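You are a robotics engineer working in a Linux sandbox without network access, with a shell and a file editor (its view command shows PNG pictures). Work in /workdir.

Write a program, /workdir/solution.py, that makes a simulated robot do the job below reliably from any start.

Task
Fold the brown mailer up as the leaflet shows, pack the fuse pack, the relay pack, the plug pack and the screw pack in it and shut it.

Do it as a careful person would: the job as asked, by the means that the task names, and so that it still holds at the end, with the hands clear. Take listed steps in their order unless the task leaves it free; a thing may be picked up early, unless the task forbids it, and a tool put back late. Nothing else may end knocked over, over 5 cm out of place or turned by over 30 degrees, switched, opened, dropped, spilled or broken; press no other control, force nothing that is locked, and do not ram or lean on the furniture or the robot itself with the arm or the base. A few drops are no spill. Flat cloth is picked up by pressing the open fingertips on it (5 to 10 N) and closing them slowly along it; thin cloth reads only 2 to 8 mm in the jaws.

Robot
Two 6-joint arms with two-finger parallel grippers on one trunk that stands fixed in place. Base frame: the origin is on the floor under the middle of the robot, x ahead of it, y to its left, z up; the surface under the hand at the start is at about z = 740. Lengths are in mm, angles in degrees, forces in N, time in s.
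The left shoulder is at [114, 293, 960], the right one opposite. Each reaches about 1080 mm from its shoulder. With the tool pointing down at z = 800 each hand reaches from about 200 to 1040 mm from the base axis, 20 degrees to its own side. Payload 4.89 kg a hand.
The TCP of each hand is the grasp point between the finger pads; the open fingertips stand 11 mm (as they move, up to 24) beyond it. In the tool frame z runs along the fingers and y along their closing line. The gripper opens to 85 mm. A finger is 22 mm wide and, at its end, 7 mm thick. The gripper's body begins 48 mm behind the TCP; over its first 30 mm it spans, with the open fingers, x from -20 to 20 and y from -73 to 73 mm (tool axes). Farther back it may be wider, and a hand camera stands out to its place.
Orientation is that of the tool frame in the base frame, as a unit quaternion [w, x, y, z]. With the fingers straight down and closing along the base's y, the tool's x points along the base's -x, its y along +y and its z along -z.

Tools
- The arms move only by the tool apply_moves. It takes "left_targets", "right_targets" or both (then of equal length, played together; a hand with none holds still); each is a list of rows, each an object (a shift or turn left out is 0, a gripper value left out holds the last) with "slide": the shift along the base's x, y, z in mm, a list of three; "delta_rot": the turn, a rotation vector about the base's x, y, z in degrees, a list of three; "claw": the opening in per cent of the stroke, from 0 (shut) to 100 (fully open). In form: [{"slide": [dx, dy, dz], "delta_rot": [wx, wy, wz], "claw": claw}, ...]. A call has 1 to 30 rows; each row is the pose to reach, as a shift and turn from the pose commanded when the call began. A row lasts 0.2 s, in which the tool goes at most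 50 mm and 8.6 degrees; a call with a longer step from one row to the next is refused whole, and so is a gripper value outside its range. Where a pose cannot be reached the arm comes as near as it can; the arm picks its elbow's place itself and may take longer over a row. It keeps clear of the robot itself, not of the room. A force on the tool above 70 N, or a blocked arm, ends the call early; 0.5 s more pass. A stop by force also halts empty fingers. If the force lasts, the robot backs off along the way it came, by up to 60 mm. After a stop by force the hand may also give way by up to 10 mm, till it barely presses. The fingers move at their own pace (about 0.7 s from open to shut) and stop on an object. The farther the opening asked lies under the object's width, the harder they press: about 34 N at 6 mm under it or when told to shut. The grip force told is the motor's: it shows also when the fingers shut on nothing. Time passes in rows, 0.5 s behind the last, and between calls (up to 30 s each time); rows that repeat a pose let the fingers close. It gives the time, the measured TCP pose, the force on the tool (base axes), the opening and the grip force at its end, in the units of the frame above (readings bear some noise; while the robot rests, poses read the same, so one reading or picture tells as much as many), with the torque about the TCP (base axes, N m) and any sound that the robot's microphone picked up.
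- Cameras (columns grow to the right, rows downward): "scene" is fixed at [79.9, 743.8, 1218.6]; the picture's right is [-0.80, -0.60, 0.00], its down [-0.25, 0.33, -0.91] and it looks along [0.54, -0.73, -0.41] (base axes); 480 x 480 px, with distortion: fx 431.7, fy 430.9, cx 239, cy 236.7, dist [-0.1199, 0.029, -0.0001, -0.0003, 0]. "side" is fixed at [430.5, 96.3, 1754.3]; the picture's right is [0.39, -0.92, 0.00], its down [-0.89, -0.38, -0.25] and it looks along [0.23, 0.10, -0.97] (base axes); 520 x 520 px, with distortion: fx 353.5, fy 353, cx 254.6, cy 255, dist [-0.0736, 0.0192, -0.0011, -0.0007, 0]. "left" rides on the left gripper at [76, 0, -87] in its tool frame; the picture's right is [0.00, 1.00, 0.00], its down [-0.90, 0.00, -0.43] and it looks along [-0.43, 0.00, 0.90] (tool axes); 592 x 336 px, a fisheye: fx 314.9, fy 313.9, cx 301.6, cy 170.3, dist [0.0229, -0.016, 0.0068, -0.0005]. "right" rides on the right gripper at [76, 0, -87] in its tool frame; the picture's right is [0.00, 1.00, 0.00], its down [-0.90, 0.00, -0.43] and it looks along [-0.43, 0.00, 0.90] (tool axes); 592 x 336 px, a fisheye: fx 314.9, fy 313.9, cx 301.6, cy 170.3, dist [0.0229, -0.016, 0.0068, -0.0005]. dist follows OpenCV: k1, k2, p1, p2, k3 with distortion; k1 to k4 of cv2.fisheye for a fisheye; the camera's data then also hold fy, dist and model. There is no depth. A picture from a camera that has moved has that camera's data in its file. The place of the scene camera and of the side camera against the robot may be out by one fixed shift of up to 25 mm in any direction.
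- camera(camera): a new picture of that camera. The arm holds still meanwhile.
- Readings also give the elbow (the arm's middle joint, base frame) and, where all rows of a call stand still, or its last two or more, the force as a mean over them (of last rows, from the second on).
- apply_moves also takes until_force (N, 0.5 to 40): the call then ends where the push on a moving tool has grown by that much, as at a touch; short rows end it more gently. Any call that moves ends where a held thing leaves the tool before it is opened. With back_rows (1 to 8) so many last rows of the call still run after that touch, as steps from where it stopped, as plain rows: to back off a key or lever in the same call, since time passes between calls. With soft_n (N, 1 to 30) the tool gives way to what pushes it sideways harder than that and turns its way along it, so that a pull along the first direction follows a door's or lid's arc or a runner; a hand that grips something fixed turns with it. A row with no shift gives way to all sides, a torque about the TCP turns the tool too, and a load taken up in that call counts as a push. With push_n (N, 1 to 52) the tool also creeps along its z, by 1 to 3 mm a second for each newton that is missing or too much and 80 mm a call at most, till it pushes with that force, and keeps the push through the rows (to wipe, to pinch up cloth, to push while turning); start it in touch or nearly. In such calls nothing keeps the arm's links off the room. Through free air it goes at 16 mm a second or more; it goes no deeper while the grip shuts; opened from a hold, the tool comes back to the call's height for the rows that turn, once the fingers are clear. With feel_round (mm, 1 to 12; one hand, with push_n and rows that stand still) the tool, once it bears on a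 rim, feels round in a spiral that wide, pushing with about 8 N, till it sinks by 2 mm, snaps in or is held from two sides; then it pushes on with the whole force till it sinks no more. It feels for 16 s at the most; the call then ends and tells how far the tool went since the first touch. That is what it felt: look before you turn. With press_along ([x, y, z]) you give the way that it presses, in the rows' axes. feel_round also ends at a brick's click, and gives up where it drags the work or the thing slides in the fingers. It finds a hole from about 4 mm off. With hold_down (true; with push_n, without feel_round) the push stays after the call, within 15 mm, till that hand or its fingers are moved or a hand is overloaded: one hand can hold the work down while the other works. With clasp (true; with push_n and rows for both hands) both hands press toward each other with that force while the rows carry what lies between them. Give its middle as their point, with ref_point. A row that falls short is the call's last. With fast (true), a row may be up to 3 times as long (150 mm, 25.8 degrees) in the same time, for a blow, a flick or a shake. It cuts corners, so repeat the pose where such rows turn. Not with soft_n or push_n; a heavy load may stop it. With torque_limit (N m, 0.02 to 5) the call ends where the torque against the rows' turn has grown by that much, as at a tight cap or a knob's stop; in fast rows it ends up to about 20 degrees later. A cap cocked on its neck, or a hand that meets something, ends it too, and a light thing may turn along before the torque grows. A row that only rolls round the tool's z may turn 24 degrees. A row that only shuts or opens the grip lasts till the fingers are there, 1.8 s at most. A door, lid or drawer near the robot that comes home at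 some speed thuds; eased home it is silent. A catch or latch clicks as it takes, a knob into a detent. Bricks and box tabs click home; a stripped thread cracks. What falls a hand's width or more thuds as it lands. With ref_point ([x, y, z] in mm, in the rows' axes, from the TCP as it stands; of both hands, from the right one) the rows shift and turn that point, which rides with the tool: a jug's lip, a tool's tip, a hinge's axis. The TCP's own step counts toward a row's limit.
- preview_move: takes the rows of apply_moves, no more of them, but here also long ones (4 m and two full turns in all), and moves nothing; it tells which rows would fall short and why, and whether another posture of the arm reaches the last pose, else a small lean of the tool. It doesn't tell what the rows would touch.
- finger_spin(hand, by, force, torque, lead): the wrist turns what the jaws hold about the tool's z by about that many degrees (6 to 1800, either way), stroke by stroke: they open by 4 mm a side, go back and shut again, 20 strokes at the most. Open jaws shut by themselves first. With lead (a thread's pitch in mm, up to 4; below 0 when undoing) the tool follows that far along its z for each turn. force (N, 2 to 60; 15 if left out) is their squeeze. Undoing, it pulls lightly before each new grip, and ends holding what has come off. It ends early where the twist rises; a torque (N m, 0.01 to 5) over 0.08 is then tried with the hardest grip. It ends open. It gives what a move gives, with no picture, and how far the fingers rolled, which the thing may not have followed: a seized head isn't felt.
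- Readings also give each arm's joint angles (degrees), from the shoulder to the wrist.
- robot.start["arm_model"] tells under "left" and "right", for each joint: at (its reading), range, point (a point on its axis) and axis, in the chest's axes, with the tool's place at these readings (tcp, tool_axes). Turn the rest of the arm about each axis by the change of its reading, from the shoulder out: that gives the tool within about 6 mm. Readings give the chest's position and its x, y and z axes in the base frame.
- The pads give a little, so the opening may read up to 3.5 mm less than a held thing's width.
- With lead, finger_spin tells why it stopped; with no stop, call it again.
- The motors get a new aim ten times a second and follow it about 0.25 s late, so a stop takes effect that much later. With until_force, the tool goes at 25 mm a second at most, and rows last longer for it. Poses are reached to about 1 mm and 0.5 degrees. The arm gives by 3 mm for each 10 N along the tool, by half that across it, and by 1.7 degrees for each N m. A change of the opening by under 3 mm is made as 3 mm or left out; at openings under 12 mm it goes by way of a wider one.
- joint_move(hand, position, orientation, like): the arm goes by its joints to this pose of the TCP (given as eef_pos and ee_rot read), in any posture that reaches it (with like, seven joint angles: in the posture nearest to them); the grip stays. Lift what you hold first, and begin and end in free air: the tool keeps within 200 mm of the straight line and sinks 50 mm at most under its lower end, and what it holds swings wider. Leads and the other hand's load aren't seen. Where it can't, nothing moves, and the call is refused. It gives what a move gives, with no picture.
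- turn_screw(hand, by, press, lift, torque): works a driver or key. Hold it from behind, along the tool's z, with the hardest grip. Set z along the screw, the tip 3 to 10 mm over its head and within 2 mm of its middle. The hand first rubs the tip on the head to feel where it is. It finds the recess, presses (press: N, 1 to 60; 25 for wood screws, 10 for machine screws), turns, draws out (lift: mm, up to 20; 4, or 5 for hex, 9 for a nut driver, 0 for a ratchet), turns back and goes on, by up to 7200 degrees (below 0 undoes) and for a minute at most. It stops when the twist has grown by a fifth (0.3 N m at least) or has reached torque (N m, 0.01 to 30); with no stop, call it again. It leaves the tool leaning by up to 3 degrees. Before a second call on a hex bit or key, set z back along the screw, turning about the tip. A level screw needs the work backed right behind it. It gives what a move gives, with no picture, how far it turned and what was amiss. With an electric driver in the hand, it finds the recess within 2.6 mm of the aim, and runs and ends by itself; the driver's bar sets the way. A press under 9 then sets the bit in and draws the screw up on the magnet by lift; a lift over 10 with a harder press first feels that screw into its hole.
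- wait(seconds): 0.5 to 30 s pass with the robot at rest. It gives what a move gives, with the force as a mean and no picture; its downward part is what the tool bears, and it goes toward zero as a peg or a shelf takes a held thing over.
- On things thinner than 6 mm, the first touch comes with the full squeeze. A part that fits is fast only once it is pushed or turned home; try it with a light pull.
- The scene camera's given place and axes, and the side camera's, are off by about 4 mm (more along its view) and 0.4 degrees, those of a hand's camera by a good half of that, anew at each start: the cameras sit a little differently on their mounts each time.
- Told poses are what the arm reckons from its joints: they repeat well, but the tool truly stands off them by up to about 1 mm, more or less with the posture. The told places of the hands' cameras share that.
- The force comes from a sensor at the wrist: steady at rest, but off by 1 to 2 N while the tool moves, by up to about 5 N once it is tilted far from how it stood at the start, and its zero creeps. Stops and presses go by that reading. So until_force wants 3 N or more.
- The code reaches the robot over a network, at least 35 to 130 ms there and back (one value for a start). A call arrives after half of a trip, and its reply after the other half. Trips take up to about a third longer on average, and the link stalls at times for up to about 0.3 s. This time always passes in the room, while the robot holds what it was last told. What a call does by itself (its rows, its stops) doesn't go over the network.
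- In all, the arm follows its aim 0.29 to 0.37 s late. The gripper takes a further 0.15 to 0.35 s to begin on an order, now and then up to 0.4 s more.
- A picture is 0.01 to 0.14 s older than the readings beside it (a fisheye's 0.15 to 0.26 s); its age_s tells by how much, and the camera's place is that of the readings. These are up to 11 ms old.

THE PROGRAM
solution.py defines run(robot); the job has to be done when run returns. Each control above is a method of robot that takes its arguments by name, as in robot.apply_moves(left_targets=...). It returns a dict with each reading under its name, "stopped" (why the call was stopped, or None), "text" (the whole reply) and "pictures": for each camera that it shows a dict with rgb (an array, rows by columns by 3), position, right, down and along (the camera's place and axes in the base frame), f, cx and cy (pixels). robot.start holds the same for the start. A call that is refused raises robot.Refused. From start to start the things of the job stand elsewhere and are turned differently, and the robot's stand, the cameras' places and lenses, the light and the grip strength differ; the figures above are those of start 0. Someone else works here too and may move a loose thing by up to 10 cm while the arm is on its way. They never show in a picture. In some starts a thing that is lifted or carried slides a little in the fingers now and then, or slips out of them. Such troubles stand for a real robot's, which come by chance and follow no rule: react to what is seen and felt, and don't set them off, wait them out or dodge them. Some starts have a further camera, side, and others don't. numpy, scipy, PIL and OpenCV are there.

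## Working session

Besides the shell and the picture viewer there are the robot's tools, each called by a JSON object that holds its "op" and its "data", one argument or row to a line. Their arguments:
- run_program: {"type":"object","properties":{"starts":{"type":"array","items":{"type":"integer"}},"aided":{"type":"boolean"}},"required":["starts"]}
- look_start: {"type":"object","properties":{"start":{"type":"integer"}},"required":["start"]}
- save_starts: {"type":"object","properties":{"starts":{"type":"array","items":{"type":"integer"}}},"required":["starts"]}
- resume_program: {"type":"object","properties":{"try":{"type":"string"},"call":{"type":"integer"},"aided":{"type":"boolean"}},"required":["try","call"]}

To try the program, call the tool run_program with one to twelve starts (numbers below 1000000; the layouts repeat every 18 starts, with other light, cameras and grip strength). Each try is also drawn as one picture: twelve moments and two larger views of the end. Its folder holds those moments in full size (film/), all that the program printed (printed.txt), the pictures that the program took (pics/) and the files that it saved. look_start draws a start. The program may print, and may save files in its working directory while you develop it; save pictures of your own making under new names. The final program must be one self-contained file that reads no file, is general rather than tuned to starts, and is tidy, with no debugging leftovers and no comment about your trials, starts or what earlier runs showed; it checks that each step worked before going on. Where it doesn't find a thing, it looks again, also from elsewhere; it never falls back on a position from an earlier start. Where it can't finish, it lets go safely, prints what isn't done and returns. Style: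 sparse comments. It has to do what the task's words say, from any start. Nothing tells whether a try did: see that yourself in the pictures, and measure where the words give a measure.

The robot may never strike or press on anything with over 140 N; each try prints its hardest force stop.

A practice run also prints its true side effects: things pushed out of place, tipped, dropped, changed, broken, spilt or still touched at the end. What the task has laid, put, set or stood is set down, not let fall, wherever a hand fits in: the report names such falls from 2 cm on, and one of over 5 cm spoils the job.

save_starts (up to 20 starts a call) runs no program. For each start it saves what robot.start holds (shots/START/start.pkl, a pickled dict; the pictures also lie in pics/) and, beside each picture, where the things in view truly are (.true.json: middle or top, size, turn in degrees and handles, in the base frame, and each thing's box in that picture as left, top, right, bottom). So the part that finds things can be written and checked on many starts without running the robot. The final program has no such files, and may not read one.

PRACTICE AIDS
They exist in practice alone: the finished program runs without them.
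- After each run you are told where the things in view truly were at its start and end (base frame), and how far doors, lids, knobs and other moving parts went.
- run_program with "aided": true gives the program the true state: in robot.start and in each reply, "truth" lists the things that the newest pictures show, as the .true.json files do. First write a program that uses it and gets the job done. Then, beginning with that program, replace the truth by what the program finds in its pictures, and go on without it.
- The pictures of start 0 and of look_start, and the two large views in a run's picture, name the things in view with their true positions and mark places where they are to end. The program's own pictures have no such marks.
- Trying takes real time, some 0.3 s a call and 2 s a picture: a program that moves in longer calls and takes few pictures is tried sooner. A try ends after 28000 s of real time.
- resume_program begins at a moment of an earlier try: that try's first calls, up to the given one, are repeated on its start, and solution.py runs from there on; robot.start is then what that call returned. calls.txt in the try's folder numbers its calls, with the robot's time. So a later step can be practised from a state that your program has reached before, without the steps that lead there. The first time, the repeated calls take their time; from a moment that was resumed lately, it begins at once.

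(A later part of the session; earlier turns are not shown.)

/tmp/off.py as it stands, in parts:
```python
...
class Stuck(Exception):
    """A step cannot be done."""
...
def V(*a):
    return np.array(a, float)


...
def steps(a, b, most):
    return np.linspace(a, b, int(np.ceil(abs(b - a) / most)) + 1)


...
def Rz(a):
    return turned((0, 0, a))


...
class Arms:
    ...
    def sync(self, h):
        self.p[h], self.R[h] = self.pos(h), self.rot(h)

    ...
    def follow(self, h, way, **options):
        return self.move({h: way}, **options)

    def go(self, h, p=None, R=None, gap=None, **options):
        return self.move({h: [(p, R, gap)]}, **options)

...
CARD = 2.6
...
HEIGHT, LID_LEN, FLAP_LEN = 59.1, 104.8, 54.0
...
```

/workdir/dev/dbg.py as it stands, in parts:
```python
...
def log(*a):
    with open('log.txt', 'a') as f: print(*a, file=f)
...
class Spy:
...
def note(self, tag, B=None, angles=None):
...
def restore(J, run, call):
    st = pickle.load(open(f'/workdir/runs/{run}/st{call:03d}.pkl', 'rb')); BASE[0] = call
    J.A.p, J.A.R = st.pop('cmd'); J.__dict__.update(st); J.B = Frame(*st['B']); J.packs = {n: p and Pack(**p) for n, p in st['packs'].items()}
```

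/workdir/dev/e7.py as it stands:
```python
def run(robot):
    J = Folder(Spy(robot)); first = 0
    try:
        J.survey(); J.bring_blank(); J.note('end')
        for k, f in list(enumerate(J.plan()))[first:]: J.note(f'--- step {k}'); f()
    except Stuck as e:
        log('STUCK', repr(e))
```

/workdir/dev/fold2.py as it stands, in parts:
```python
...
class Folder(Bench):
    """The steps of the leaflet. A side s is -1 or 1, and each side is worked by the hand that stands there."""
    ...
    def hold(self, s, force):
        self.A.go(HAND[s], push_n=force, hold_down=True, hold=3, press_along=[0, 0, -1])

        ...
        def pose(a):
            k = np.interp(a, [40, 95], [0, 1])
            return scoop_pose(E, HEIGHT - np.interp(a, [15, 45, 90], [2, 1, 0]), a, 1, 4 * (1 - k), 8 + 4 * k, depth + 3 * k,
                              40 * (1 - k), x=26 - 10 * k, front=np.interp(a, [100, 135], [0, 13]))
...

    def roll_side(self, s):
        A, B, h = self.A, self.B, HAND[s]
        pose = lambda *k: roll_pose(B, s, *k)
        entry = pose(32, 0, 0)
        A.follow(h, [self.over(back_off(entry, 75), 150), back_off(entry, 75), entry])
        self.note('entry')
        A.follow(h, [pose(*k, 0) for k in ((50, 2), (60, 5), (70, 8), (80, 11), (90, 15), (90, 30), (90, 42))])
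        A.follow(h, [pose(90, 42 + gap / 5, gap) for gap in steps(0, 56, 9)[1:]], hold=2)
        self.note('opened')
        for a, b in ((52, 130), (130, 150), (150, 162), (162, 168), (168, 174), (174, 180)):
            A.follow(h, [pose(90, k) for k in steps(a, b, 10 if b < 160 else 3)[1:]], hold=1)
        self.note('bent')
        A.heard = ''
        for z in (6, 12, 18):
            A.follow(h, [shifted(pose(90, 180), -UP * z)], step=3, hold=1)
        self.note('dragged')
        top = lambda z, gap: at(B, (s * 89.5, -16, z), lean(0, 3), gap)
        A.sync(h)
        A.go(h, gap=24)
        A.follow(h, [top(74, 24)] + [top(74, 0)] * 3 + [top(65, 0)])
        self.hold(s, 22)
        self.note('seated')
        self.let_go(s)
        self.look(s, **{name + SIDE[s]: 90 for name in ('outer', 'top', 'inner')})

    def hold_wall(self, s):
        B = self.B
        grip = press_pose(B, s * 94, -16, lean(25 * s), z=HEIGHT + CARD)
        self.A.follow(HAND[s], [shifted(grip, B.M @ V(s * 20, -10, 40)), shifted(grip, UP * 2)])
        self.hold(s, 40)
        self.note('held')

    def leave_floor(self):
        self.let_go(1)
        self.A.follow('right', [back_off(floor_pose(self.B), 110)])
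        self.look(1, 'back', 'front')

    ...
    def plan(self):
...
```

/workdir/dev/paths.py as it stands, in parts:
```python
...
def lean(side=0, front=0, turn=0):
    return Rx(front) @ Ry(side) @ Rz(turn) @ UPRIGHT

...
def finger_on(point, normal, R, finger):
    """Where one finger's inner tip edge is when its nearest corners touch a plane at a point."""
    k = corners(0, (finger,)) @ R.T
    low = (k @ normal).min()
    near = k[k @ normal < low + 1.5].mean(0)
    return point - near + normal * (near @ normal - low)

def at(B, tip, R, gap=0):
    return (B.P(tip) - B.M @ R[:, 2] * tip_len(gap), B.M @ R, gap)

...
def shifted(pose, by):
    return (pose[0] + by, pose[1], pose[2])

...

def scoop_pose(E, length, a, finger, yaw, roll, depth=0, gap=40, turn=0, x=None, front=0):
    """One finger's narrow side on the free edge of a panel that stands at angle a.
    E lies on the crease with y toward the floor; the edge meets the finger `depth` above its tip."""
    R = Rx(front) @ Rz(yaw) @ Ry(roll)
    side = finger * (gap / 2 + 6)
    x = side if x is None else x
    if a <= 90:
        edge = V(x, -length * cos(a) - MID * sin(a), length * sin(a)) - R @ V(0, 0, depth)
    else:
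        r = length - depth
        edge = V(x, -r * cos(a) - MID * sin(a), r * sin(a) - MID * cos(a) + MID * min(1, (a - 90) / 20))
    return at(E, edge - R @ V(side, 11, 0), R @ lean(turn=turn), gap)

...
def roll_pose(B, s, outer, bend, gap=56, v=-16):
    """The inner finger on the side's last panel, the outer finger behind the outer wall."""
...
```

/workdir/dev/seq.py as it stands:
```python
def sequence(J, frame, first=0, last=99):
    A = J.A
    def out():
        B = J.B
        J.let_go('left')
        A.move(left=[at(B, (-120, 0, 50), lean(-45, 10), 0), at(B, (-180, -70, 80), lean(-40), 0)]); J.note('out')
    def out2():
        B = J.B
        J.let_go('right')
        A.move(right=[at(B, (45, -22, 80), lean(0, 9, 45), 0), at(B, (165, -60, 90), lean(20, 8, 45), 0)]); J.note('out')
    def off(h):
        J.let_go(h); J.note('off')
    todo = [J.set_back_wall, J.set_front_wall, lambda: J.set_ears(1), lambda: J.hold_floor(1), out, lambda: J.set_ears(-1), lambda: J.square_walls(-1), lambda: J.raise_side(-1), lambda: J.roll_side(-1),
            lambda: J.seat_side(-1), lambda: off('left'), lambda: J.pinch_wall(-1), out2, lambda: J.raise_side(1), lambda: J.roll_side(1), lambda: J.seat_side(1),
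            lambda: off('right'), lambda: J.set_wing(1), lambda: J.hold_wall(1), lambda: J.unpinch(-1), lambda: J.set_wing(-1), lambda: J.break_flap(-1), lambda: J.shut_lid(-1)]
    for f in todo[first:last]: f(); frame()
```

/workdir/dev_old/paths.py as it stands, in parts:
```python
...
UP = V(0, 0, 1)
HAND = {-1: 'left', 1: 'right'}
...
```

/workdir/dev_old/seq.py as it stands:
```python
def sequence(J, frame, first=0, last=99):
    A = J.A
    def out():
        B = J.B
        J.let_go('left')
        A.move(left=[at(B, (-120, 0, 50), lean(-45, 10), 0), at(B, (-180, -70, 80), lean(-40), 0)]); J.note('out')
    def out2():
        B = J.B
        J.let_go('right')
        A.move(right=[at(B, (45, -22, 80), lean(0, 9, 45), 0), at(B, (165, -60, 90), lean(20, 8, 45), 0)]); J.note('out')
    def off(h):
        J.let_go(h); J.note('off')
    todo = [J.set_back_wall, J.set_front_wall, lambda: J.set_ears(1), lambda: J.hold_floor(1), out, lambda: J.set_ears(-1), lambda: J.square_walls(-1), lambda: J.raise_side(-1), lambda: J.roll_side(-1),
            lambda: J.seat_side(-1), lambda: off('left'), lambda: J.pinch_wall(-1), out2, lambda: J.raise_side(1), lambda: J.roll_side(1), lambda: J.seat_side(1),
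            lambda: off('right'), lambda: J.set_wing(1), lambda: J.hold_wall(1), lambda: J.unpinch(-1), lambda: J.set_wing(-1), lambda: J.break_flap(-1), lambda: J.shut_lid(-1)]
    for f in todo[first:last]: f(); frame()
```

View /workdir/start0/pics/000_side.png

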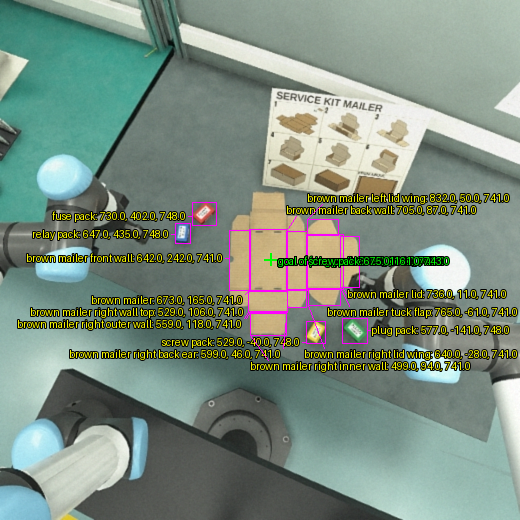

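```bash
cd /workdir && dev/L 042 | cut -c1-190 | tail -75; dev/L 043 | cut -c1-190; dev/L 044 | cut -c1-200
```

```text
== /workdir/runs/042_start3
[12 13s] fit search=True share 0.99 spread 0.3  err [-1.3  0.   0.3] 0.2
[12 13s] limits 480 932  | l [-211   56  303] F[0 1 0] g85 | r [174  82 303] F[0 0 0] g85
[14 21s] table 739.7  | r [ 0 60  3] F[0 0 1] g0
[19 29s] plug at 120  h17 m0.7 err [ 0.3 -0.2  0.2] -0
[22 31s] plug at 34  h17 m0.5 err [ 0.5 -0.8  0.2] 0
[25 36s] grasped  | r [269 -51   4] F[0 0 0] g38
[29 44s] parked  | r [361 -52 100] F[-1  0  0] g54
[33 48s] fit search=False share 0.85 spread 0.3  err [-1.   0.1 -1. ] 0.2
[36 53s] caging [-1.  -1.6]  | l [-138  125    0] F[0 0 0] g0 | r [138 125   0] F[-1  0  1] g0
[37 56s] slid  | box [ 2.  -0.1  1.3] -2 t0 | l [-121  122    0] F[ 1 -1  3] g0 | r [124 122   0] F[ 2 -1  3] g0
[44 64s] fit search=False share 0.99 spread 0.3  err [-1.   0.7 -0. ] 0.2
[56 77s] fit search=False share 0.99 spread 0.2  err [-1.1  0.6 -0. ] 0.2
[56 77s] end  | l [-145   38  202] F[ 1  0 -1] g85 | r [142  32 202] F[0 0 0] g85
[56 77s] --- step 0 
[61 87s] edge 0.5 2.2 6.4  | l [ 0 94  6] F[ 0 -4 23] g0 | r [  -1 -125    0] F[ 0 -7  1] g40
[62 90s] scooped  back=4 | box [1.1 0.4 5.3] -0 t4 | r [   0 -124    6] F[ 2 -5  1] g40
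[64 100s] up  back=108 front=6 | box [ 0.6 72.5 53.3] -0 t109 | r [  1  95 151] F[ 0 -2  0] g40
[71 114s] rocked  back=52 front=1 | box [2.2 2.4 2.3] 3 t0 | l [-179    1    6] F[ 2 -4 39] g63 | r [  50 -134   90] F[ 0 -1  0] g30
[74 119s] fit search=False share 0.98 spread 0.6  err [-0.4 -0.3 -1. ] -0.2 back=52/52
[74 119s] --- step 1  | r [133  -8 165] F[0 0 0] g30
[75 125s] entry  | r [63 95 24] F[2 0 2] g0
[78 142s] overbent  back=162 bearL=-76 bearR=-76 | r [30 24 15] F[ 3  0 17] g0
[79 146s] eased  bearL=-42 bearR=-39 | r [172  75  73] F[1 0 1] g0
[80 151s] squared  | r [181  21  55] F[0 0 0] g0
[83 155s] fit search=False share 0.92 spread 0.7  err [-0.8 -0.4 -1. ] -0.2 back=90/162 bearL=-42/-42 bearR=-40/-39
[83 155s] --- step 2  | r [135   1 165] F[0 0 0] g30
[89 169s] edge 0.3 2.2 2.6  back=89 | l [-76  27   7] F[ 3 -6 41] g0 | r [ -45 -125    0] F[ 0 -3  0] g40
[90 172s] scooped  front=6 | r [ -43 -124    3] F[ 0 -5  0] g40
[91 176s] up  front=93 | box [1.  2.4 1.3] 0 t0 | r [-34 -62  51] F[-2 -4  1] g0
   STOP 92 stopped in row 5 (right hand): the held thing left the tool; the commanded pose is now the measured one
[94 190s] overbent  fearL=-71 fearR=-71 front=159 | box [1.  3.4 1.3] 1 t0 | r [-34 -17  18] F[-1  0 10] g0
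[95 195s] front done  fearL=-40 front=87 | box [1.  3.4 1.3] 1 t0 | r [ 20 -33  87] F[0 0 0] g0
[98 199s] fit search=False share 0.90 spread 0.7  err [-1.   0.2 -0. ] -1.1 front=87/87 fearL=-40/-40 fearR=-39/-71
[98 199s] --- step 3  | box [ 1.  -0.2  1.3] 1 t0 | r [135  -4 165] F[0 0 0] g30
[100 207s] ear 90  fearR=88 | box [ 0.  -0.1  1.3] 1 t0 | l [-76  26   6] F[ 4 -2 40] g0 | r [ 96 -25  11] F[1 0 1] g0
[102 215s] overbent  fearR=144 front=90 | box [ 0.  -0.1  1.3] 1 t0 | r [ 74 -27  11] F[1 1 1] g0
[103 218s] ear done  fearR=84 | box [ 0.  -0.1  1.3] 1 t0 | r [171 -30  75] F[0 0 0] g0
[104 223s] ear 90  bearR=87 | r [96 24 17] F[1 0 0] g0
[106 231s] overbent  bearR=143 | box [ 0.  -0.1  1.3] 1 t0 | r [72 27 16] F[1 0 1] g0
[107 234s] ear done  | box [ 0.  -0.1  1.3] 1 t0 | r [178  24  72] F[0 0 0] g0
[110 238s] fit search=False share 0.94 spread 0.8  err [-1.3  0.8 -0. ] -1.0 bearR=83/143 fearR=83/84
[110 238s] --- step 4  | r [137  -1 165] F[0 0 0] g30
[114 246s] held  bearR=83 | l [-179  -19  100] F[ 2 -1  0] g0 | r [26 -2  6] F[ 0 -5 25] g0
[117 250s] fit search=False share 0.91 spread 1.2  err [-1.4  0.4 -0. ] -0.5
[117 250s] --- step 5  | l [-134    3  165] F[1 0 0] g30
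[119 258s] ear 90  fearL=88 | l [-95 -23  11] F[ 1 -2 -1] g0
[121 266s] overbent  fearL=140 | l [-72 -25  11] F[1 1 0] g0
[122 269s] ear done  fearL=82 | l [-171  -29   74] F[ 2 -1 -1] g0
[123 274s] ear 90  back=92 bearL=87 | l [-95  26  16] F[ 1  0 -1] g0
[125 282s] overbent  back=90 bearL=145 | l [-71  29  16] F[ 2 -2 -1] g0
[126 285s] ear done  back=87 | l [-178   25   72] F[ 2 -1 -1] g0
[129 289s] fit search=False share 0.91 spread 1.1  err [-0.7  0.3 -0. ] -0.5 bearL=83/145 fearL=83/82
[129 289s] --- step 6  | l [-135    1  165] F[0 0 0] g30
[130 295s] squared  back=90 | l [-171   80   69] F[ 1 -1 -1] g0
[131 299s] squared  front=92 | l [-175  -78   70] F[ 2 -1 -2] g0
[131 299s] --- step 7 
[135 308s] edge 0.8 2.2 7.7  | l [-232    1    0] F[-8  1  0] g46 | r [25 -1  6] F[ 0 -3 25] g0
[136 311s] scooped  innerL=2 outerL=3 topL=3 | l [-231    1    7] F[-2 -1  0] g46
[137 318s] side  front=88 innerL=8 outerL=71 topL=9 | l [-130    1  116] F[0 0 1] g46
[138 320s] eased  innerL=1 | l [-232    1  137] F[0 0 0] g46
[141 322s] fit search=False share 0.92 spread 0.9  err [-0.3 -0.7 -0. ] -0.5 bearL=83/145 outerL=36/71
[141 322s] --- step 8  | l [-136    0  164] F[0 0 0] g30
[142 326s] entry  outerL=36 topL=1 | l [-186  -16   43] F[ 2 -2 -2] g0
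[144 331s] opened  bearL=90 fearL=90 innerL=12 outerL=90 topL=38 | l [-86 -16  80] F[0 0 2] g56
[150 342s] bent  innerL=112 topL=69 | l [-90 -16  31] F[-2  1 -7] g9
   STOP 151 stopped in row 2 (left hand): the held thing left the tool; the commanded pose is now the measured one
[154 347s] dragged  innerL=107 | l [-88 -15  26] F[-3 -2 21] g12
[157 354s] seated  innerL=58 topL=98 | l [-89 -17  61] F[ 2 -5 23] g0
[161 358s] fit search=False share 0.39 spread 1.7  err [ 0.6 -1.4 -0. ] -0.1 outerL=89/52 topL=90/57 innerL=90/56
[161 358s] fit search=True share 0.44 spread 1.8  err [-19.1   2.4  -0. ] 0.5 outerL=92/52 topL=90/57 innerL=90/56
[164 361s] fit search=False share 0.37 spread 2.0  err [-4.7 -0.9 -0. ] -0.4 outerL=93/52 topL=90/57 innerL=90/56
[164 361s] fit search=True share 0.35 spread 1.8  err [-19.2   0.7  -0. ] 0.7 outerL=91/52 topL=90/57 innerL=90/56
STUCK Stuck('the mailer does not look as it should')
== /workdir/runs/043_start3
130 40.9 outerL=90.4 topL=99.2 innerL=26.6 fearL=90.0 bearL=90.0 front=86.4 back=88.8 [0.3 0.7 1.3] 0 [-74.4 -15.7  36.3] [1.1 0.5 2.7] 41.2 0.5 
150 37.4 outerL=90.3 topL=98.9 innerL=48.6 fearL=89.8 bearL=89.8 front=86.4 back=88.8 [0.3 0.7 1.3] 0 [-82.3 -15.9  30.2] [ 1.9 -0.3  1.2] 37.2 0.6 
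162 31.3 outerL=90.4 topL=98.9 innerL=59.5 fearL=89.9 bearL=89.9 front=86.4 back=88.8 [0.3 0.7 1.3] 0 [-87.  -15.8  28.5] [2.8 2.9 1.3] 32.5 3.4 
168 22.4 outerL=90.2 topL=80.7 innerL=85.3 fearL=89.7 bearL=89.7 front=86.4 back=88.7 [0.3 0.7 1.3] 0 [-88.6 -15.9  29.2] [1.3 1.9 1.8] 24.1 5.7 
174 14.7 outerL=90.4 topL=68.7 innerL=106.7 fearL=91.0 bearL=91.4 front=86.4 back=88.7 [0.3 0.7 1.3] 0 [-89.8 -15.7  30.2] [-3.6  2.   0.3] 14.0 2.1 
180 8.3 outerL=90.4 topL=73.4 innerL=106.7 fearL=89.9 bearL=89.9 front=86.4 back=88.7 [0.3 0.7 1.3] 0 [-89.5 -16.3  30.9] [-2.5  2.3 -5.3] 9.5 4.2 
drag 3 outerL=89.9 topL=74.1 innerL=106.1 fearL=89.5 bearL=89.5 front=86.4 back=88.7 [0.3 0.7 1.3] 0 [-89.8 -16.3  30.9] [-1.6 -1.2  0.9] 9.5 3.7 
drag 6 outerL=90.4 topL=79.8 innerL=100.5 fearL=90.0 bearL=90.0 front=87.3 back=88.7 [0.3 0.7 1.3] 0 [-89.4 -16.3  30.2] [-3.2 -0.7  5.7] 9.5 4.4 heard: click, click
drag 9 outerL=90.3 topL=80.1 innerL=100.2 fearL=89.8 bearL=89.8 front=87.9 back=88.7 [0.3 0.7 1.3] 0 [-89.5 -15.7  27.3] [-2.  -0.1  6.2] 9.5 4.8 heard: click, click
drag 12 outerL=90.3 topL=80.2 innerL=100.2 fearL=89.8 bearL=89.8 front=88.0 back=88.7 [0.3 0.7 1.3] 0 [-89.6 -15.2  25. ] [-1.9 -0.2  6.6] 9.5 4.5 heard: click, click
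drag 15 outerL=90.3 topL=80.7 innerL=99.7 fearL=89.8 bearL=89.8 front=88.1 back=88.7 [0.3 0.7 1.3] 0 [-89.5 -15.4  21.7] [-3.2  0.6  6.1] 9.5 4.7 heard: click, click
drag 18 outerL=90.3 topL=81.0 innerL=99.4 fearL=89.8 bearL=89.8 front=88.1 back=88.7 [0.3 0.7 1.3] 0 [-89.7 -15.1  18.1] [-1.1 -0.1  6. ] 9.5 4.2 heard: click, click
gap 14 outerL=89.6 topL=81.1 innerL=98.2 fearL=89.5 bearL=89.5 front=88.1 back=88.7 [0.3 0.7 1.3] 0 [-89.9 -15.5  18.3] [0.6 0.6 0. ] 14.0 0.1 heard: click, click
gap 17 outerL=89.6 topL=81.1 innerL=98.2 fearL=89.5 bearL=89.5 front=88.1 back=88.7 [0.3 0.7 1.3] 0 [-90.2 -15.   17.7] [0.7 0.4 0.2] 17.1 0.1 heard: click, click
gap 20 outerL=89.6 topL=81.1 innerL=98.1 fearL=89.5 bearL=89.5 front=88.2 back=88.7 [0.3 0.7 1.3] 0 [-90.1 -15.1  18. ] [1.  0.7 0.3] 19.9 0.0 heard: click, click
== /workdir/runs/044_start3
start outerL=90.1 topL=68.6 innerL=111.5 fearL=89.6 bearL=0.0 front=86.4 back=88.7 [0.3 0.7 1.3] 0 [-89.7 -16.2  30.6] [-2.4  1.1 -6.6] 9.2 33.9 
   STOP 1 stopped in row 2 (left hand): the held thing left the tool; the commanded pose is now the measured one
drag 3 outerL=89.7 topL=69.7 innerL=107.3 fearL=89.5 bearL=0.0 front=86.4 back=88.8 [0.3 0.7 1.3] 0 [-89.  -16.2  31.6] [ 0.3 -0.9  4. ] 11.2 11.6 
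drag 6 outerL=89.7 topL=69.7 innerL=107.4 fearL=89.5 bearL=0.0 front=86.4 back=88.8 [0.3 0.7 1.3] 0 [-89.  -16.2  31.6] [-0.2 -3.  11.3] 11.2 11.6 
drag 9 outerL=89.8 topL=69.6 innerL=107.5 fearL=89.5 bearL=0.0 front=86.4 back=88.8 [0.3 0.7 1.3] 0 [-89.1 -15.6  31.2] [-1.1 -3.7 16.4] 11.2 11.8 
drag 12 outerL=90.0 topL=69.4 innerL=107.9 fearL=89.5 bearL=0.0 front=86.4 back=88.8 [0.3 0.7 1.3] 0 [-88.8 -15.3  29. ] [-2.4 -2.2 16.6] 10.9 12.8 
drag 15 outerL=90.0 topL=69.4 innerL=108.0 fearL=89.5 bearL=0.0 front=86.4 back=88.8 [0.3 0.7 1.3] 0 [-88.7 -15.   26.2] [-2.8 -1.5 17.3] 11.2 12.7 
drag 18 outerL=89.9 topL=69.3 innerL=109.2 fearL=89.5 bearL=0.0 front=86.4 back=88.8 [0.3 0.7 1.3] 0 [-89.3 -14.5  22.5] [-3.  -0.4 15.5] 10.4 11.2 
yaw 1.5 outerL=89.9 topL=69.3 innerL=109.5 fearL=89.5 bearL=0.0 front=86.4 back=88.8 [0.3 0.7 1.3] 0 [-89.2 -14.3  21.2] [-2.3  1.6 12.2] 10.4 9.7 
yaw -1.5 outerL=90.0 topL=69.1 innerL=109.7 fearL=89.6 bearL=0.0 front=86.4 back=88.8 [0.3 0.7 1.3] 0 [-89.3 -14.3  20.8] [-1.7  1.2 12.1] 10.9 10.6 
yaw 3 outerL=90.2 topL=80.0 innerL=100.3 fearL=89.7 bearL=0.0 front=87.6 back=88.8 [0.3 0.7 1.3] 0 [-89.5 -15.   19.3] [-1.   1.2 10. ] 10.4 8.5 heard: click, click
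yaw -3 outerL=90.1 topL=80.0 innerL=100.3 fearL=89.6 bearL=0.0 front=87.8 back=88.8 [0.3 0.7 1.3] 0 [-89.5 -15.3  19. ] [-0.7 -0.2  8.4] 10.4 9.2 heard: click, click
v 1.5 outerL=90.2 topL=80.0 innerL=100.3 fearL=89.7 bearL=0.0 front=87.9 back=88.8 [0.3 0.7 1.3] 0 [-89.4 -15.   18.6] [-2.8 -2.6  8.1] 9.5 6.7 heard: click, click
v -1.5 outerL=90.2 topL=80.0 innerL=100.3 fearL=89.7 bearL=0.0 front=87.9 back=88.8 [0.3 0.7 1.3] 0 [-89.4 -15.   18.5] [-2.1  4.4  6.6] 9.5 7.0 heard: click, click
v 3 outerL=90.2 topL=80.0 innerL=100.3 fearL=89.7 bearL=0.0 front=87.9 back=88.8 [0.3 0.7 1.3] 0 [-89.5 -14.9  18. ] [-1.9 -4.8  6.8] 9.5 7.2 heard: click, click
v -3 outerL=89.9 topL=80.0 innerL=100.3 fearL=89.5 bearL=0.0 front=87.9 back=88.8 [0.3 0.7 1.3] 0 [-89.8 -15.2  17.7] [-0.   7.4  3.9] 9.5 7.0 heard: click, click
u 2 outerL=90.4 topL=80.0 innerL=100.3 fearL=89.9 bearL=0.0 front=88.0 back=88.8 [0.3 0.7 1.3] 0 [-89.6 -15.2  17.6] [-5.7  0.6  6.2] 9.5 6.8 heard: click, click
u -2 outerL=89.7 topL=80.1 innerL=100.3 fearL=89.5 bearL=0.0 front=88.0 back=88.8 [0.3 0.7 1.3] 0 [-89.9 -15.3  17.6] [3.4 1.7 5.2] 9.5 6.5 heard: click, click
u 4 outerL=90.4 topL=80.0 innerL=100.3 fearL=90.0 bearL=0.0 front=88.1 back=88.8 [0.3 0.7 1.3] 0 [-89.1 -15.3  17.5] [-11.2  -0.8   7.5] 9.2 7.0 heard: click, click
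u -4 outerL=89.7 topL=80.1 innerL=100.3 fearL=89.5 bearL=0.0 front=88.1 back=88.8 [0.3 0.7 1.3] 0 [-89.9 -15.2  17.6] [8.6 1.2 5.6] 9.5 7.0 heard: click, click
```

```bash
cd /workdir && python3 - <<'E'
import re
s=open('dev/fold2.py').read()
old=s[s.index("        for a, b in ((52, 130), (130, 150)"):s.index("        top = lambda z, gap: at(B, (s * 89.5")]
new='''        A.follow(h, [pose(90, k) for k in steps(52, 150, 10)[1:]], hold=1)
        self.latch(s)
'''
s=s.replace(old,new)
s=s.replace('''    def roll_side(self, s):''','''    def latch(self, s):
        """Squeeze the inner wall against the ears, then drag it down and wiggle it till its tabs click into the floor."""
        A, h = self.A, HAND[s]
        A.heard = ''
        p, R, _ = roll_pose(self.B, s, 90, 180)
        for _ in range(3):
            for a, b in ((156, 162), (162, 168), (168, 174), (174, 180)):
                A.follow(h, [roll_pose(self.B, s, 90, k) for k in steps(a, b, 3)[1:]], hold=1)
            self.note(f'bent {A.last[h + "_gripper_force"]}')
            for z, yaw in ((6, 0), (12, 0), (15, 3), (17, -3), (19, 5), (21, -5)):
                A.go(h, p - UP * z, Rz(yaw) @ R, step=3, hold=1)
                self.note(f'dragged {z}')
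                if 'click' in A.heard:
                    return
            A.sync(h)
            A.go(h, gap=24)
        raise Stuck('the tabs of a side wall did not click home')

    def roll_side(self, s):''')
open('dev/fold2.py','w').write(s)
E
cat > dev/res.sh <<'E'
#!/bin/bash
# res.sh RUN CALL FIRST [LAST]
cat > /workdir/dev/e9.py <<F
def run(robot):
    J = Folder(Spy(robot)); restore(J, '$1', $2)
    try:
        for k, f in list(enumerate(J.plan()))[$3:${4:-99}]: J.note(f'--- step {k}'); f()
    except Stuck as e:
        log('STUCK', repr(e))
F
cd /workdir; dev/mk.sh dev/model.py dev/paths.py dev/see.py dev/job.py dev/fold2.py dev/dbg.py dev/e9.py
E
chmod +x dev/res.sh; dev/res.sh 042_start3 141 8; ls runs/042_start3/st14*
```

```text
runs/042_start3/st141.pkl
runs/042_start3/st142.pkl
runs/042_start3/st144.pkl
```

{"op": "resume_program", "data": {
  "try": "042_start3",
  "call": 141,
  "aided": true
}}

```text
start 3: the program ran to its end; ended at 449 s after 74 calls; force stops 0; side effects: sk box left side is still touched; picture: runs/045_start3/film.png
truly, at the start (base frame, mm): brown mailer middle [625.0, -15.0, 741.0], turned -94.0 degrees; fuse pack middle [843.0, 255.0, 748.0], turned -179.0 degrees; brown mailer inside top [629.0, -15.0, 743.0], turned -94.0 degrees; relay pack middle [616.0, 426.0, 748.0], turned -138.0 degrees; plug pack middle [555.0, -277.0, 748.0], turned 125.0 degrees; screw pack middle [650.0, -330.0, 748.0], turned -116.0 degrees; brown mailer right inner wall middle [613.0, -203.0, 741.0], turned to 0.0 degrees (shut 90.0, open 0.0); brown mailer right wall top middle [615.0, -170.0, 741.0], turned to 0.0 degrees (shut 90.0, open 0.0); brown mailer right back ear middle [700.0, -133.0, 741.0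], turned to 0.0 degrees (shut 90.0, open 0.0); brown mailer right outer wall middle [617.0, -138.0, 741.0], turned to -0.0 degrees (shut 90.0, open 0.0); brown mailer left inner wall middle [637.0, 173.0, 741.0], turned to 0.0 degrees (shut 90.0, open 0.0); brown mailer right lid wing middle [784.0, -129.0, 741.0], turned to 0.0 degrees (shut 90.0, open 0.0); brown mailer left wall top middle [635.0, 141.0, 741.0], turned to 0.0 degrees (shut 90.0, open 0.0); brown mailer right front ear middle [536.0, -123.0, 741.0], turned to -0.0 degrees (shut 90.0, open 0.0); brown mailer left outer wall middle [633.0, 108.0, 741.0], turned to -0.0 degrees (shut 90.0, open 0.0); brown mailer left front ear middle [550.0, 104.0, 741.0], turned to -0.0 degrees (shut 90.0, open 0.0)
truly, at the end (base frame, mm): brown mailer middle [624.0, -17.0, 741.0], turned -85.0 degrees; fuse pack middle [843.0, 255.0, 748.0], turned -179.0 degrees; brown mailer inside top [628.0, -16.0, 743.0], turned -85.0 degrees; relay pack middle [616.0, 426.0, 748.0], turned -138.0 degrees; plug pack middle [548.0, -371.0, 748.0], turned 180.0 degrees; screw pack middle [650.0, -330.0, 748.0], turned -116.0 degrees; brown mailer right front ear middle [601.0, -111.0, 770.0], turned to 84.2 degrees (shut 90.0, open 0.0); brown mailer left wall top middle [616.0, 73.0, 801.0], turned to 87.5 degrees (shut 90.0, open 0.0); brown mailer left outer wall middle [616.0, 77.0, 771.0], turned to 89.5 degrees (shut 90.0, open 0.0); brown mailer left front ear middle [585.0, 71.0, 770.0], turned to 89.5 degrees (shut 90.0, open 0.0); brown mailer left inner wall middle [616.0, 69.0, 772.0], turned to 91.8 degrees (shut 90.0, open 0.0); brown mailer right back ear middle [663.0, -106.0, 770.0], turned to 83.0 degrees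 (shut 90.0, open 0.0); brown mailer right outer wall middle [634.0, -139.0, 742.0], turned to 0.0 degrees (shut 90.0, open 0.0); brown mailer left back ear middle [647.0, 76.0, 770.0], turned to 89.5 degrees (shut 90.0, open 0.0); brown mailer right wall top middle [637.0, -172.0, 742.0], turned to -0.0 degrees (shut 90.0, open 0.0); brown mailer left lid wing middle [671.0, 91.0, 853.0], turned to 0.2 degrees (shut 90.0, open 0.0)
truly, parts that move: brown mailer right inner wall turns from 90 (shut) to 0 (open) degrees: 0 at the start, 0 to 0.1 on the way, 0 at the end; brown mailer right wall top turns from 90 (shut) to 0 (open) degrees: 0 at the start, 0 to 0.1 on the way, -0 at the end; brown mailer right back ear turns from 90 (shut) to 0 (open) degrees: 0 at the start, -76.2 to 142.7 on the way, 83 at the end; brown mailer right outer wall turns from 90 (shut) to 0 (open) degrees: -0 at the start, -0 to 0.1 on the way, 0 at the end; brown mailer left inner wall turns from 90 (shut) to 0 (open) degrees: 0 at the start, 0 to 109.4 on the way, 91.8 at the end; brown mailer right lid wing turns from 90 (shut) to 0 (open) degrees: 0 at the start, 0 to 0.3 on the way, 0.2 at the end; brown mailer left wall top turns from 90 (shut) to 0 (open) degrees: 0 at the start, -0.8 to 99.1 on the way, 87.5 at the end; brown mailer right front ear turns from 90 (shut) to 0 (open) degrees: -0 at the start, -70.7 to 144 on the way, 84.2 at the end
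```

```bash
cd /workdir && dev/L | cut -c1-190
```

```text
== /workdir/runs/045_start3
[141 322s] --- step 8  back=89 bearR=83 fearL=82 fearR=84 front=88 | l [-136    0  164] F[0 0 0] g30 | r [25 -1  6] F[ 0 -2 25] g0
[142 326s] entry  outerL=36 | l [-186  -16   43] F[ 2 -1 -1] g0
[144 331s] opened  bearL=90 fearL=90 innerL=12 outerL=90 topL=38 | l [-87 -16  80] F[0 0 2] g56
   STOP 7 stopped in row 3 (left hand): the held thing left the tool; the commanded pose is now the measured one
[150 341s] bent 4.6  innerL=109 topL=71 | l [-90 -16  33] F[ 0  0 -1] g10
[151 343s] dragged 6  innerL=100 topL=80 | l [-89 -16  31] F[-1 -1  7] g10 heard: click, click
[154 349s] seated  innerL=93 topL=88 | l [-88 -16  62] F[ 1 -4 20] g0
[158 354s] fit search=False share 0.88 spread 1.3  err [-1.1 -0.6 -0. ] -0.7 back=88/89 bearL=83/90 bearR=83/83 front=88/88 fearL=83/90 fearR=83/84 outerL=88/90 topL=90/88 innerL=90/92
[158 354s] --- step 9  | l [-134    0  165] F[1 0 0] g30
[160 359s] held  | l [-93 -16  59] F[-1 -8 34] g0
[160 359s] --- step 10 
[165 365s] fit search=False share 0.84 spread 0.9  err [-1.8  1.  -1. ] -0.9 bearL=83/90 fearL=83/90
[165 365s] --- step 11  | box [ 1.8 -1.   2.3] 1 t0 | r [135  -1 165] F[ 0 -1  0] g30
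[172 376s] edge 3.2 8 0.3  | box [9.9 0.4 1.3] 2 t0 | l [-93 -18  29] F[1 0 0] g0 | r [223   1   3] F[0 0 0] g46
[173 379s] scooped  | box [9.9 0.4 1.3] 1 t0 | r [221   0   9] F[ 0 -1  0] g46
[174 386s] side  | box [9.9 0.4 1.3] 1 t0 | r [121   0 119] F[0 0 0] g46
[175 388s] eased  | box [9.9 0.4 1.3] 2 t0 | r [224   0 140] F[-1  0 -1] g46
[178 391s] fit search=False share 0.61 spread 0.8  err [-1.4  0.3 -0. ] -1.0 bearL=83/90 fearL=83/90 outerR=31/0
[178 391s] --- step 12  | r [126  -4 165] F[0 0 0] g30
[179 395s] entry  | r [185 -17  43] F[1 0 1] g0
[181 400s] opened  | r [ 86 -17  80] F[0 0 0] g56
[186 408s] bent 0.1  fearR=88 | r [ 89 -17  34] F[0 0 0] g8 
[187 410s] dragged 6  | r [ 89 -17  28] F[ 0 -1  0] g8
[188 411s] dragged 12  | r [ 89 -17  22] F[0 0 0] g8
[189 412s] dragged 15  | r [ 89 -17  19] F[ 0 -1  0] g8
[190 413s] dragged 17  | r [ 89 -17  17] F[0 0 0] g8
[191 414s] dragged 19  | r [ 89 -17  15] F[0 0 1] g8
[192 416s] dragged 21  | r [ 89 -17  13] F[0 0 0] g8
[197 424s] bent 0.5  | r [ 90 -16  33] F[ 0  0 -1] g8
[198 425s] dragged 6  | r [ 90 -16  28] F[ 0 -1  0] g8
[199 427s] dragged 12  | r [ 90 -16  21] F[-1 -1  0] g8
[200 428s] dragged 15  | r [ 90 -16  18] F[0 0 0] g8
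[201 429s] dragged 17  | r [ 90 -16  16] F[ 0 -1  0] g8
[202 430s] dragged 19  | r [ 90 -16  14] F[0 0 0] g8
[203 432s] dragged 21  | r [ 90 -16  12] F[ 0 -1  0] g8
[208 440s] bent 0.6  | r [ 89 -16  34] F[0 0 0] g8
[209 441s] dragged 6  | r [ 89 -16  27] F[ 0 -1  0] g8
[210 442s] dragged 12  | r [ 89 -16  21] F[ 0 -1  0] g8
[211 444s] dragged 15  | r [ 90 -16  18] F[0 0 0] g8
[212 445s] dragged 17  | r [ 90 -16  17] F[ 0 -1  0] g8
[213 446s] dragged 19  | r [ 89 -16  14] F[ 0 -1  0] g8
[214 447s] dragged 21  | r [ 90 -16  13] F[ 0 -1  0] g8
STUCK Stuck('the tabs of a side wall did not click home')
```

```bash
cd /workdir && grep -n -A8 "def hold_wall" dev/fold.py dev_old/*.py | head -50; grep -n -i "wall" dev/seq.py | head
```

```text
dev/fold.py:220:    def hold_wall(s, side, force=40):
dev/fold.py-221-        A, B, h = s.A, s.B, HAND[side]
dev/fold.py-222-        grip = press_pose(B, side * 94, -16, lean(25 * side), z=HEIGHT + CARD)
dev/fold.py-223-        A.move(**{h: [shifted(grip, UP * 20 + B.M[:, 0] * side * 10), shifted(grip, UP * 2)]})
dev/fold.py-224-        s.hold(h, force)
dev/fold.py-225-        s.note('held')
dev/fold.py-226-
dev/fold.py-227-    def set_wing(s, side):
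dev/fold.py-228-        A, B, h = s.A, s.B, HAND[side]
--
dev_old/fold.py:220:    def hold_wall(s, side, force=40):
dev_old/fold.py-221-        A, B, h = s.A, s.B, HAND[side]
dev_old/fold.py-222-        grip = press_pose(B, side * 94, -16, lean(25 * side), z=HEIGHT + CARD)
dev_old/fold.py-223-        A.move(**{h: [shifted(grip, UP * 20 + B.M[:, 0] * side * 10), shifted(grip, UP * 2)]})
dev_old/fold.py-224-        s.hold(h, force)
dev_old/fold.py-225-        s.note('held')
dev_old/fold.py-226-
dev_old/fold.py-227-    def set_wing(s, side):
dev_old/fold.py-228-        A, B, h = s.A, s.B, HAND[side]
13:    todo = [J.set_back_wall, J.set_front_wall, lambda: J.set_ears(1), lambda: J.hold_floor(1), out, lambda: J.set_ears(-1), lambda: J.square_walls(-1), lambda: J.raise_side(-1), lambda: J.roll_side(-1),
14:            lambda: J.seat_side(-1), lambda: off('left'), lambda: J.pinch_wall(-1), out2, lambda: J.raise_side(1), lambda: J.roll_side(1), lambda: J.seat_side(1),
15:            lambda: off('right'), lambda: J.set_wing(1), lambda: J.hold_wall(1), lambda: J.unpinch(-1), lambda: J.set_wing(-1), lambda: J.break_flap(-1), lambda: J.shut_lid(-1)]
```

View /workdir/runs/045_start3/film.png

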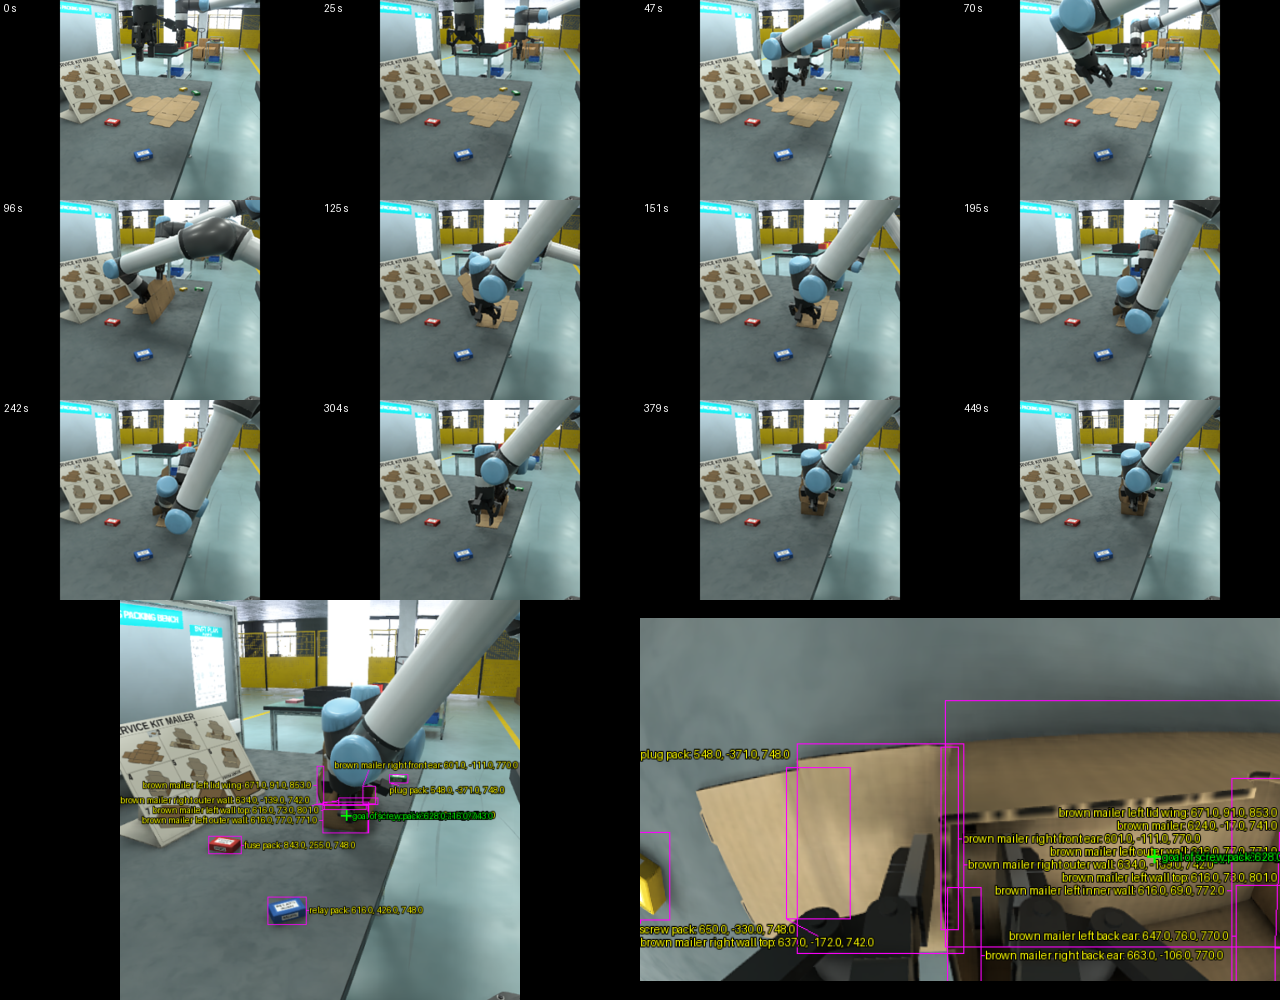

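```bash
cd /workdir && grep -n -A14 "def pinch_wall" dev/fold.py; grep -n -A7 "def unpinch" dev/fold.py; grep -l "pinch" runs/0*/log.txt runs/0*/printed.txt 2>/dev/null | tail; cat dev/geo.py | sed -n 1,91p
```

```text
207:    def pinch_wall(s, side):
208-        A, B, h = s.A, s.B, HAND[side]
209-        over = lambda z, gap: at(B, (side * 89.9, -16, z), lean(0, 3), gap)
210-        A.move(**{h: [over(76, 26)] * 2 + [over(32, 26)]})
211-        A.go(h, gap=0)
212-        s.note('pinched')
213-
214-    def unpinch(s, side):
215-        A, B, h = s.A, s.B, HAND[side]
216-        A.go(h, gap=26)
217-        A.sync(h)
218-        A.go(h, A.p[h] + UP * 50)
219-
220-    def hold_wall(s, side, force=40):
221-        A, B, h = s.A, s.B, HAND[side]
214:    def unpinch(s, side):
215-        A, B, h = s.A, s.B, HAND[side]
216-        A.go(h, gap=26)
217-        A.sync(h)
218-        A.go(h, A.p[h] + UP * 50)
219-
220-    def hold_wall(s, side, force=40):
221-        A, B, h = s.A, s.B, HAND[side]
runs/030_start3/log.txt
runs/031_start3/log.txt
runs/032_start3/log.txt
runs/033_start3/log.txt
np.set_printoptions(precision=1, suppress=True, linewidth=200)
import pickle
from scipy.spatial import cKDTree
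def _box(x, y, z, d=3):
    ax = [np.linspace(a, b, max(2, int(abs(b - a) / d) + 1)) for a, b in (x, y, z)]
    G = np.stack(np.meshgrid(*ax, indexing='ij'), -1)
    m = np.zeros(G.shape[:3], bool); m[[0, -1]] = 1; m[:, [0, -1]] = 1; m[:, :, [0, -1]] = 1
    return G[m]
def _bar(a, b, r, hx):
    a, b = np.array(a), np.array(b); out = []
    for t in np.linspace(0, 1, int(np.linalg.norm(b - a) / 4) + 2):
        c = a + (b - a) * t
        for k in range(8):
            for x in (-hx, 0, hx): out.append([x, c[0] + r * np.cos(k * np.pi / 4), c[1] + r * np.sin(k * np.pi / 4)])
    return np.array(out)
def _cyl(r, z0, z1):
    return np.array([[r * np.cos(a), r * np.sin(a), z] for z in np.arange(z0, z1, 6) for a in np.linspace(0, 6.28, 36)])
_G = {}
def gripper(gap):
    gap = round(gap)
    if gap in _G: return _G[gap]
    t = tip_len(gap); h = gap / 2; P = {}
    k = np.interp(gap, [0, 40, 85], [56, 61, 62]), np.interp(gap, [0, 40, 85], [-61, -72, -86])
    for s, n in ((1, '+'), (-1, '-')):
        m = V(1, s, 1)
        P['pad' + n] = _box((-11, 11), (h, h + 6.5), (t - 37.5, t), 2) * m
        P['back' + n] = _box((-10, 10), (h + 6.5, h + 12), (t - 38, t - 6), 2.5) * m
        P['link' + n] = np.vstack([_bar((h + 8, t - 43), (h + 25, t - 49), 6, 14.5), _bar((h + 25, t - 49), k, 6, 12), _bar(k, (31, -84), 6, 12), _bar((h + 7.5, t - 45), (13, -78), 6, 19.5)]) * m
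    P['body'] = np.vstack([_box((-19, 19), (-22, 22), (-75, -48)), _box((-19, 19), (-42, 42), (-100, -72), 5), _cyl(40, -200, -99), _cyl(45, -290, -200)])
    P['cam'] = np.vstack([_box((70, 99), (-14, 14), (-111, -82), 4), _box((38, 75), (-5, 5), (-120, -100), 5)])
    P['plug'] = _box((-60, -36), (-14, 14), (-110, -80), 4)
    _G[gap] = P
    return P
def cloud(B, pose):
    p, R, g = pose
    return {k: (v @ R.T + p - B.o) @ B.M for k, v in gripper(g).items()}
def _pd(P, name, T):
    R, t = T; q = (P - t) @ R; poly = np.array(DIE[name][3], float)
    a, b = poly, np.roll(poly, -1, 0); d = b - a
    w = q[:, None, :2] - a; s = np.clip((w * d).sum(-1) / (d * d).sum(-1), 0, 1)
    e = np.linalg.norm(w - s[..., None] * d, axis=-1).min(1)
    cr = ((a[:, 1] > q[:, None, 1]) != (b[:, 1] > q[:, None, 1])) & (q[:, None, 0] < a[:, 0] + (q[:, None, 1] - a[:, 1]) * d[:, 0] / (d[:, 1] + 1e-12))
    e[cr.sum(1) % 2 == 1] = 0
    return np.hypot(e, np.maximum(abs(q[:, 2] - MID) - MID, 0))
def clear(B, pose, ang, lim=10, skip=()):
    T = placements(ang); out = {}
    for k, P in cloud(B, pose).items():
        if P[:, 2].min() < lim and not k.startswith(('pad', 'back')): out[k + ':table'] = P[:, 2].min()
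        for n in DIE:
            if n in skip: continue
            poly = np.c_[np.array(DIE[n][3], float), np.full(len(DIE[n][3]), MID)] @ T[n][0].T + T[n][1]
            m = np.all((P > poly.min(0) - lim - 2) & (P < poly.max(0) + lim + 2), 1)
            if m.any():
                d = _pd(P[m], n, T[n]).min()
                if d < lim: out[k + ':' + n] = d
    return out
def fmt(d): return ' '.join(f'{k}={v:.0f}' for k, v in sorted(d.items(), key=lambda x: x[1]))
def gg(B, a, b):
    A_, B_ = cloud(B, a), cloud(B, b); best = (1e9, '')
    for k, P in A_.items():
        t = cKDTree(P)
        for l, Q in B_.items(): best = min(best, (round(t.query(Q)[0].min()), k + ':' + l))
    return best
AM = pickle.load(open('/workdir/shots/0/start.pkl', 'rb'))['arm_model']
def fk(h, q):
    m = AM[h]; R, t = np.eye(3), V(0, 0, 960); pts = []; axes = []
    for i in range(7):
        c, a = np.array(m['point'][i]), np.array(m['axis'][i]); pts.append(R @ c + t); axes.append(R @ a)
        Ri = turned(a * (q[i] - m['at'][i])); t = R @ (c - Ri @ c) + t; R = R @ Ri
    return R @ np.array(m['tcp']) + t, R @ np.array(m['tool_axes']).T, np.array(pts), np.array(axes)
def ik(h, p, R, q=None):
    q = np.array(AM[h]['at'] if q is None else q, float)
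    for _ in range(200):
        p1, R1, pts, ax = fk(h, q); e = np.r_[p - p1, np.radians(turn_of(R @ R1.T)) * 300]
        if np.abs(e).max() < .05: break
        J = np.vstack([np.cross(ax, p1 - pts).T, ax.T * 300]); e *= min(1, 40 / np.abs(e).max())
        q += np.degrees(np.linalg.solve(J.T @ J + 25 * np.eye(7), J.T @ e))
    return q, np.abs(e).max()
def arm(h, q):
    p, R, pts, ax = fk(h, q); out = []
    def seg(a, b, r): out.extend(np.r_[a + (b - a) * t, r] for t in np.linspace(0, 1, 10))
    w1 = pts[4] + ax[4] * ((pts[5] - pts[4]) @ ax[4]); e = unit(w1 - pts[4]); wc = p - R[:, 2] * 242
    seg(pts[4] - e * 30, w1, 45); seg(w1 - unit(wc - w1) * 20, wc, 43); seg(wc - R[:, 2] * 20, wc + R[:, 2] * 60, 43)
    el = pts[3] + ax[4] * ((pts[4] - pts[3]) @ ax[4]); seg(pts[4], el, 45); seg(el, pts[3], 62)
    return np.array(out)
def arms(a, b, qs):
    out = []
    for h, pose in zip(HANDS, (a, b)):
        qs[h], e = ik(h, pose[0], pose[1], qs.get(h)); out.append(arm(h, qs[h]))
    d = np.linalg.norm(out[0][:, None, :3] - out[1][None, :, :3], axis=-1) - out[0][:, None, 3] - out[1][None, :, 3]
    return f"aa={d.min():.0f} low={[int((o[:, 2] - o[:, 3]).min() - 740) for o in out]} qL={qs['left'][4:].round()} qR={qs['right'][4:].round()}"
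```

```bash
cd /workdir && python3 - <<'E'
s=open('dev/fold2.py').read()
old=s[s.index("    def hold_wall(self, s):"):s.index("    def leave_floor")]
new='''    def hold_wall(self, s):
        grip = wall_top_pose(self.B, s)
        self.A.follow(HAND[s], [shifted(grip, self.B.M @ V(s * 20, -10, 40)), shifted(grip, UP * 12), shifted(grip, UP * 2)])
        self.hold(s, 34)
        self.note('held')

'''
s=s.replace(old,new)
open('dev/fold2.py','w').write(s)
s=open('dev/paths.py').read()
s=s.replace('''def scoop_pose(''','''def wall_top_pose(B, s, gap=14):
    """The edge of one fingertip on top of a finished side wall, the hand clear of the lid's way."""
    R = lean(35 * s)
    return at(B, finger_on(V(s * 90.5, -16, HEIGHT + CARD), UP, R, s) - s * R[:, 1] * gap / 2, R, gap)

def scoop_pose(''',1)
open('dev/paths.py','w').write(s)
E
dev/res.sh 045_start3 158 9
```

```text
(no output)
```

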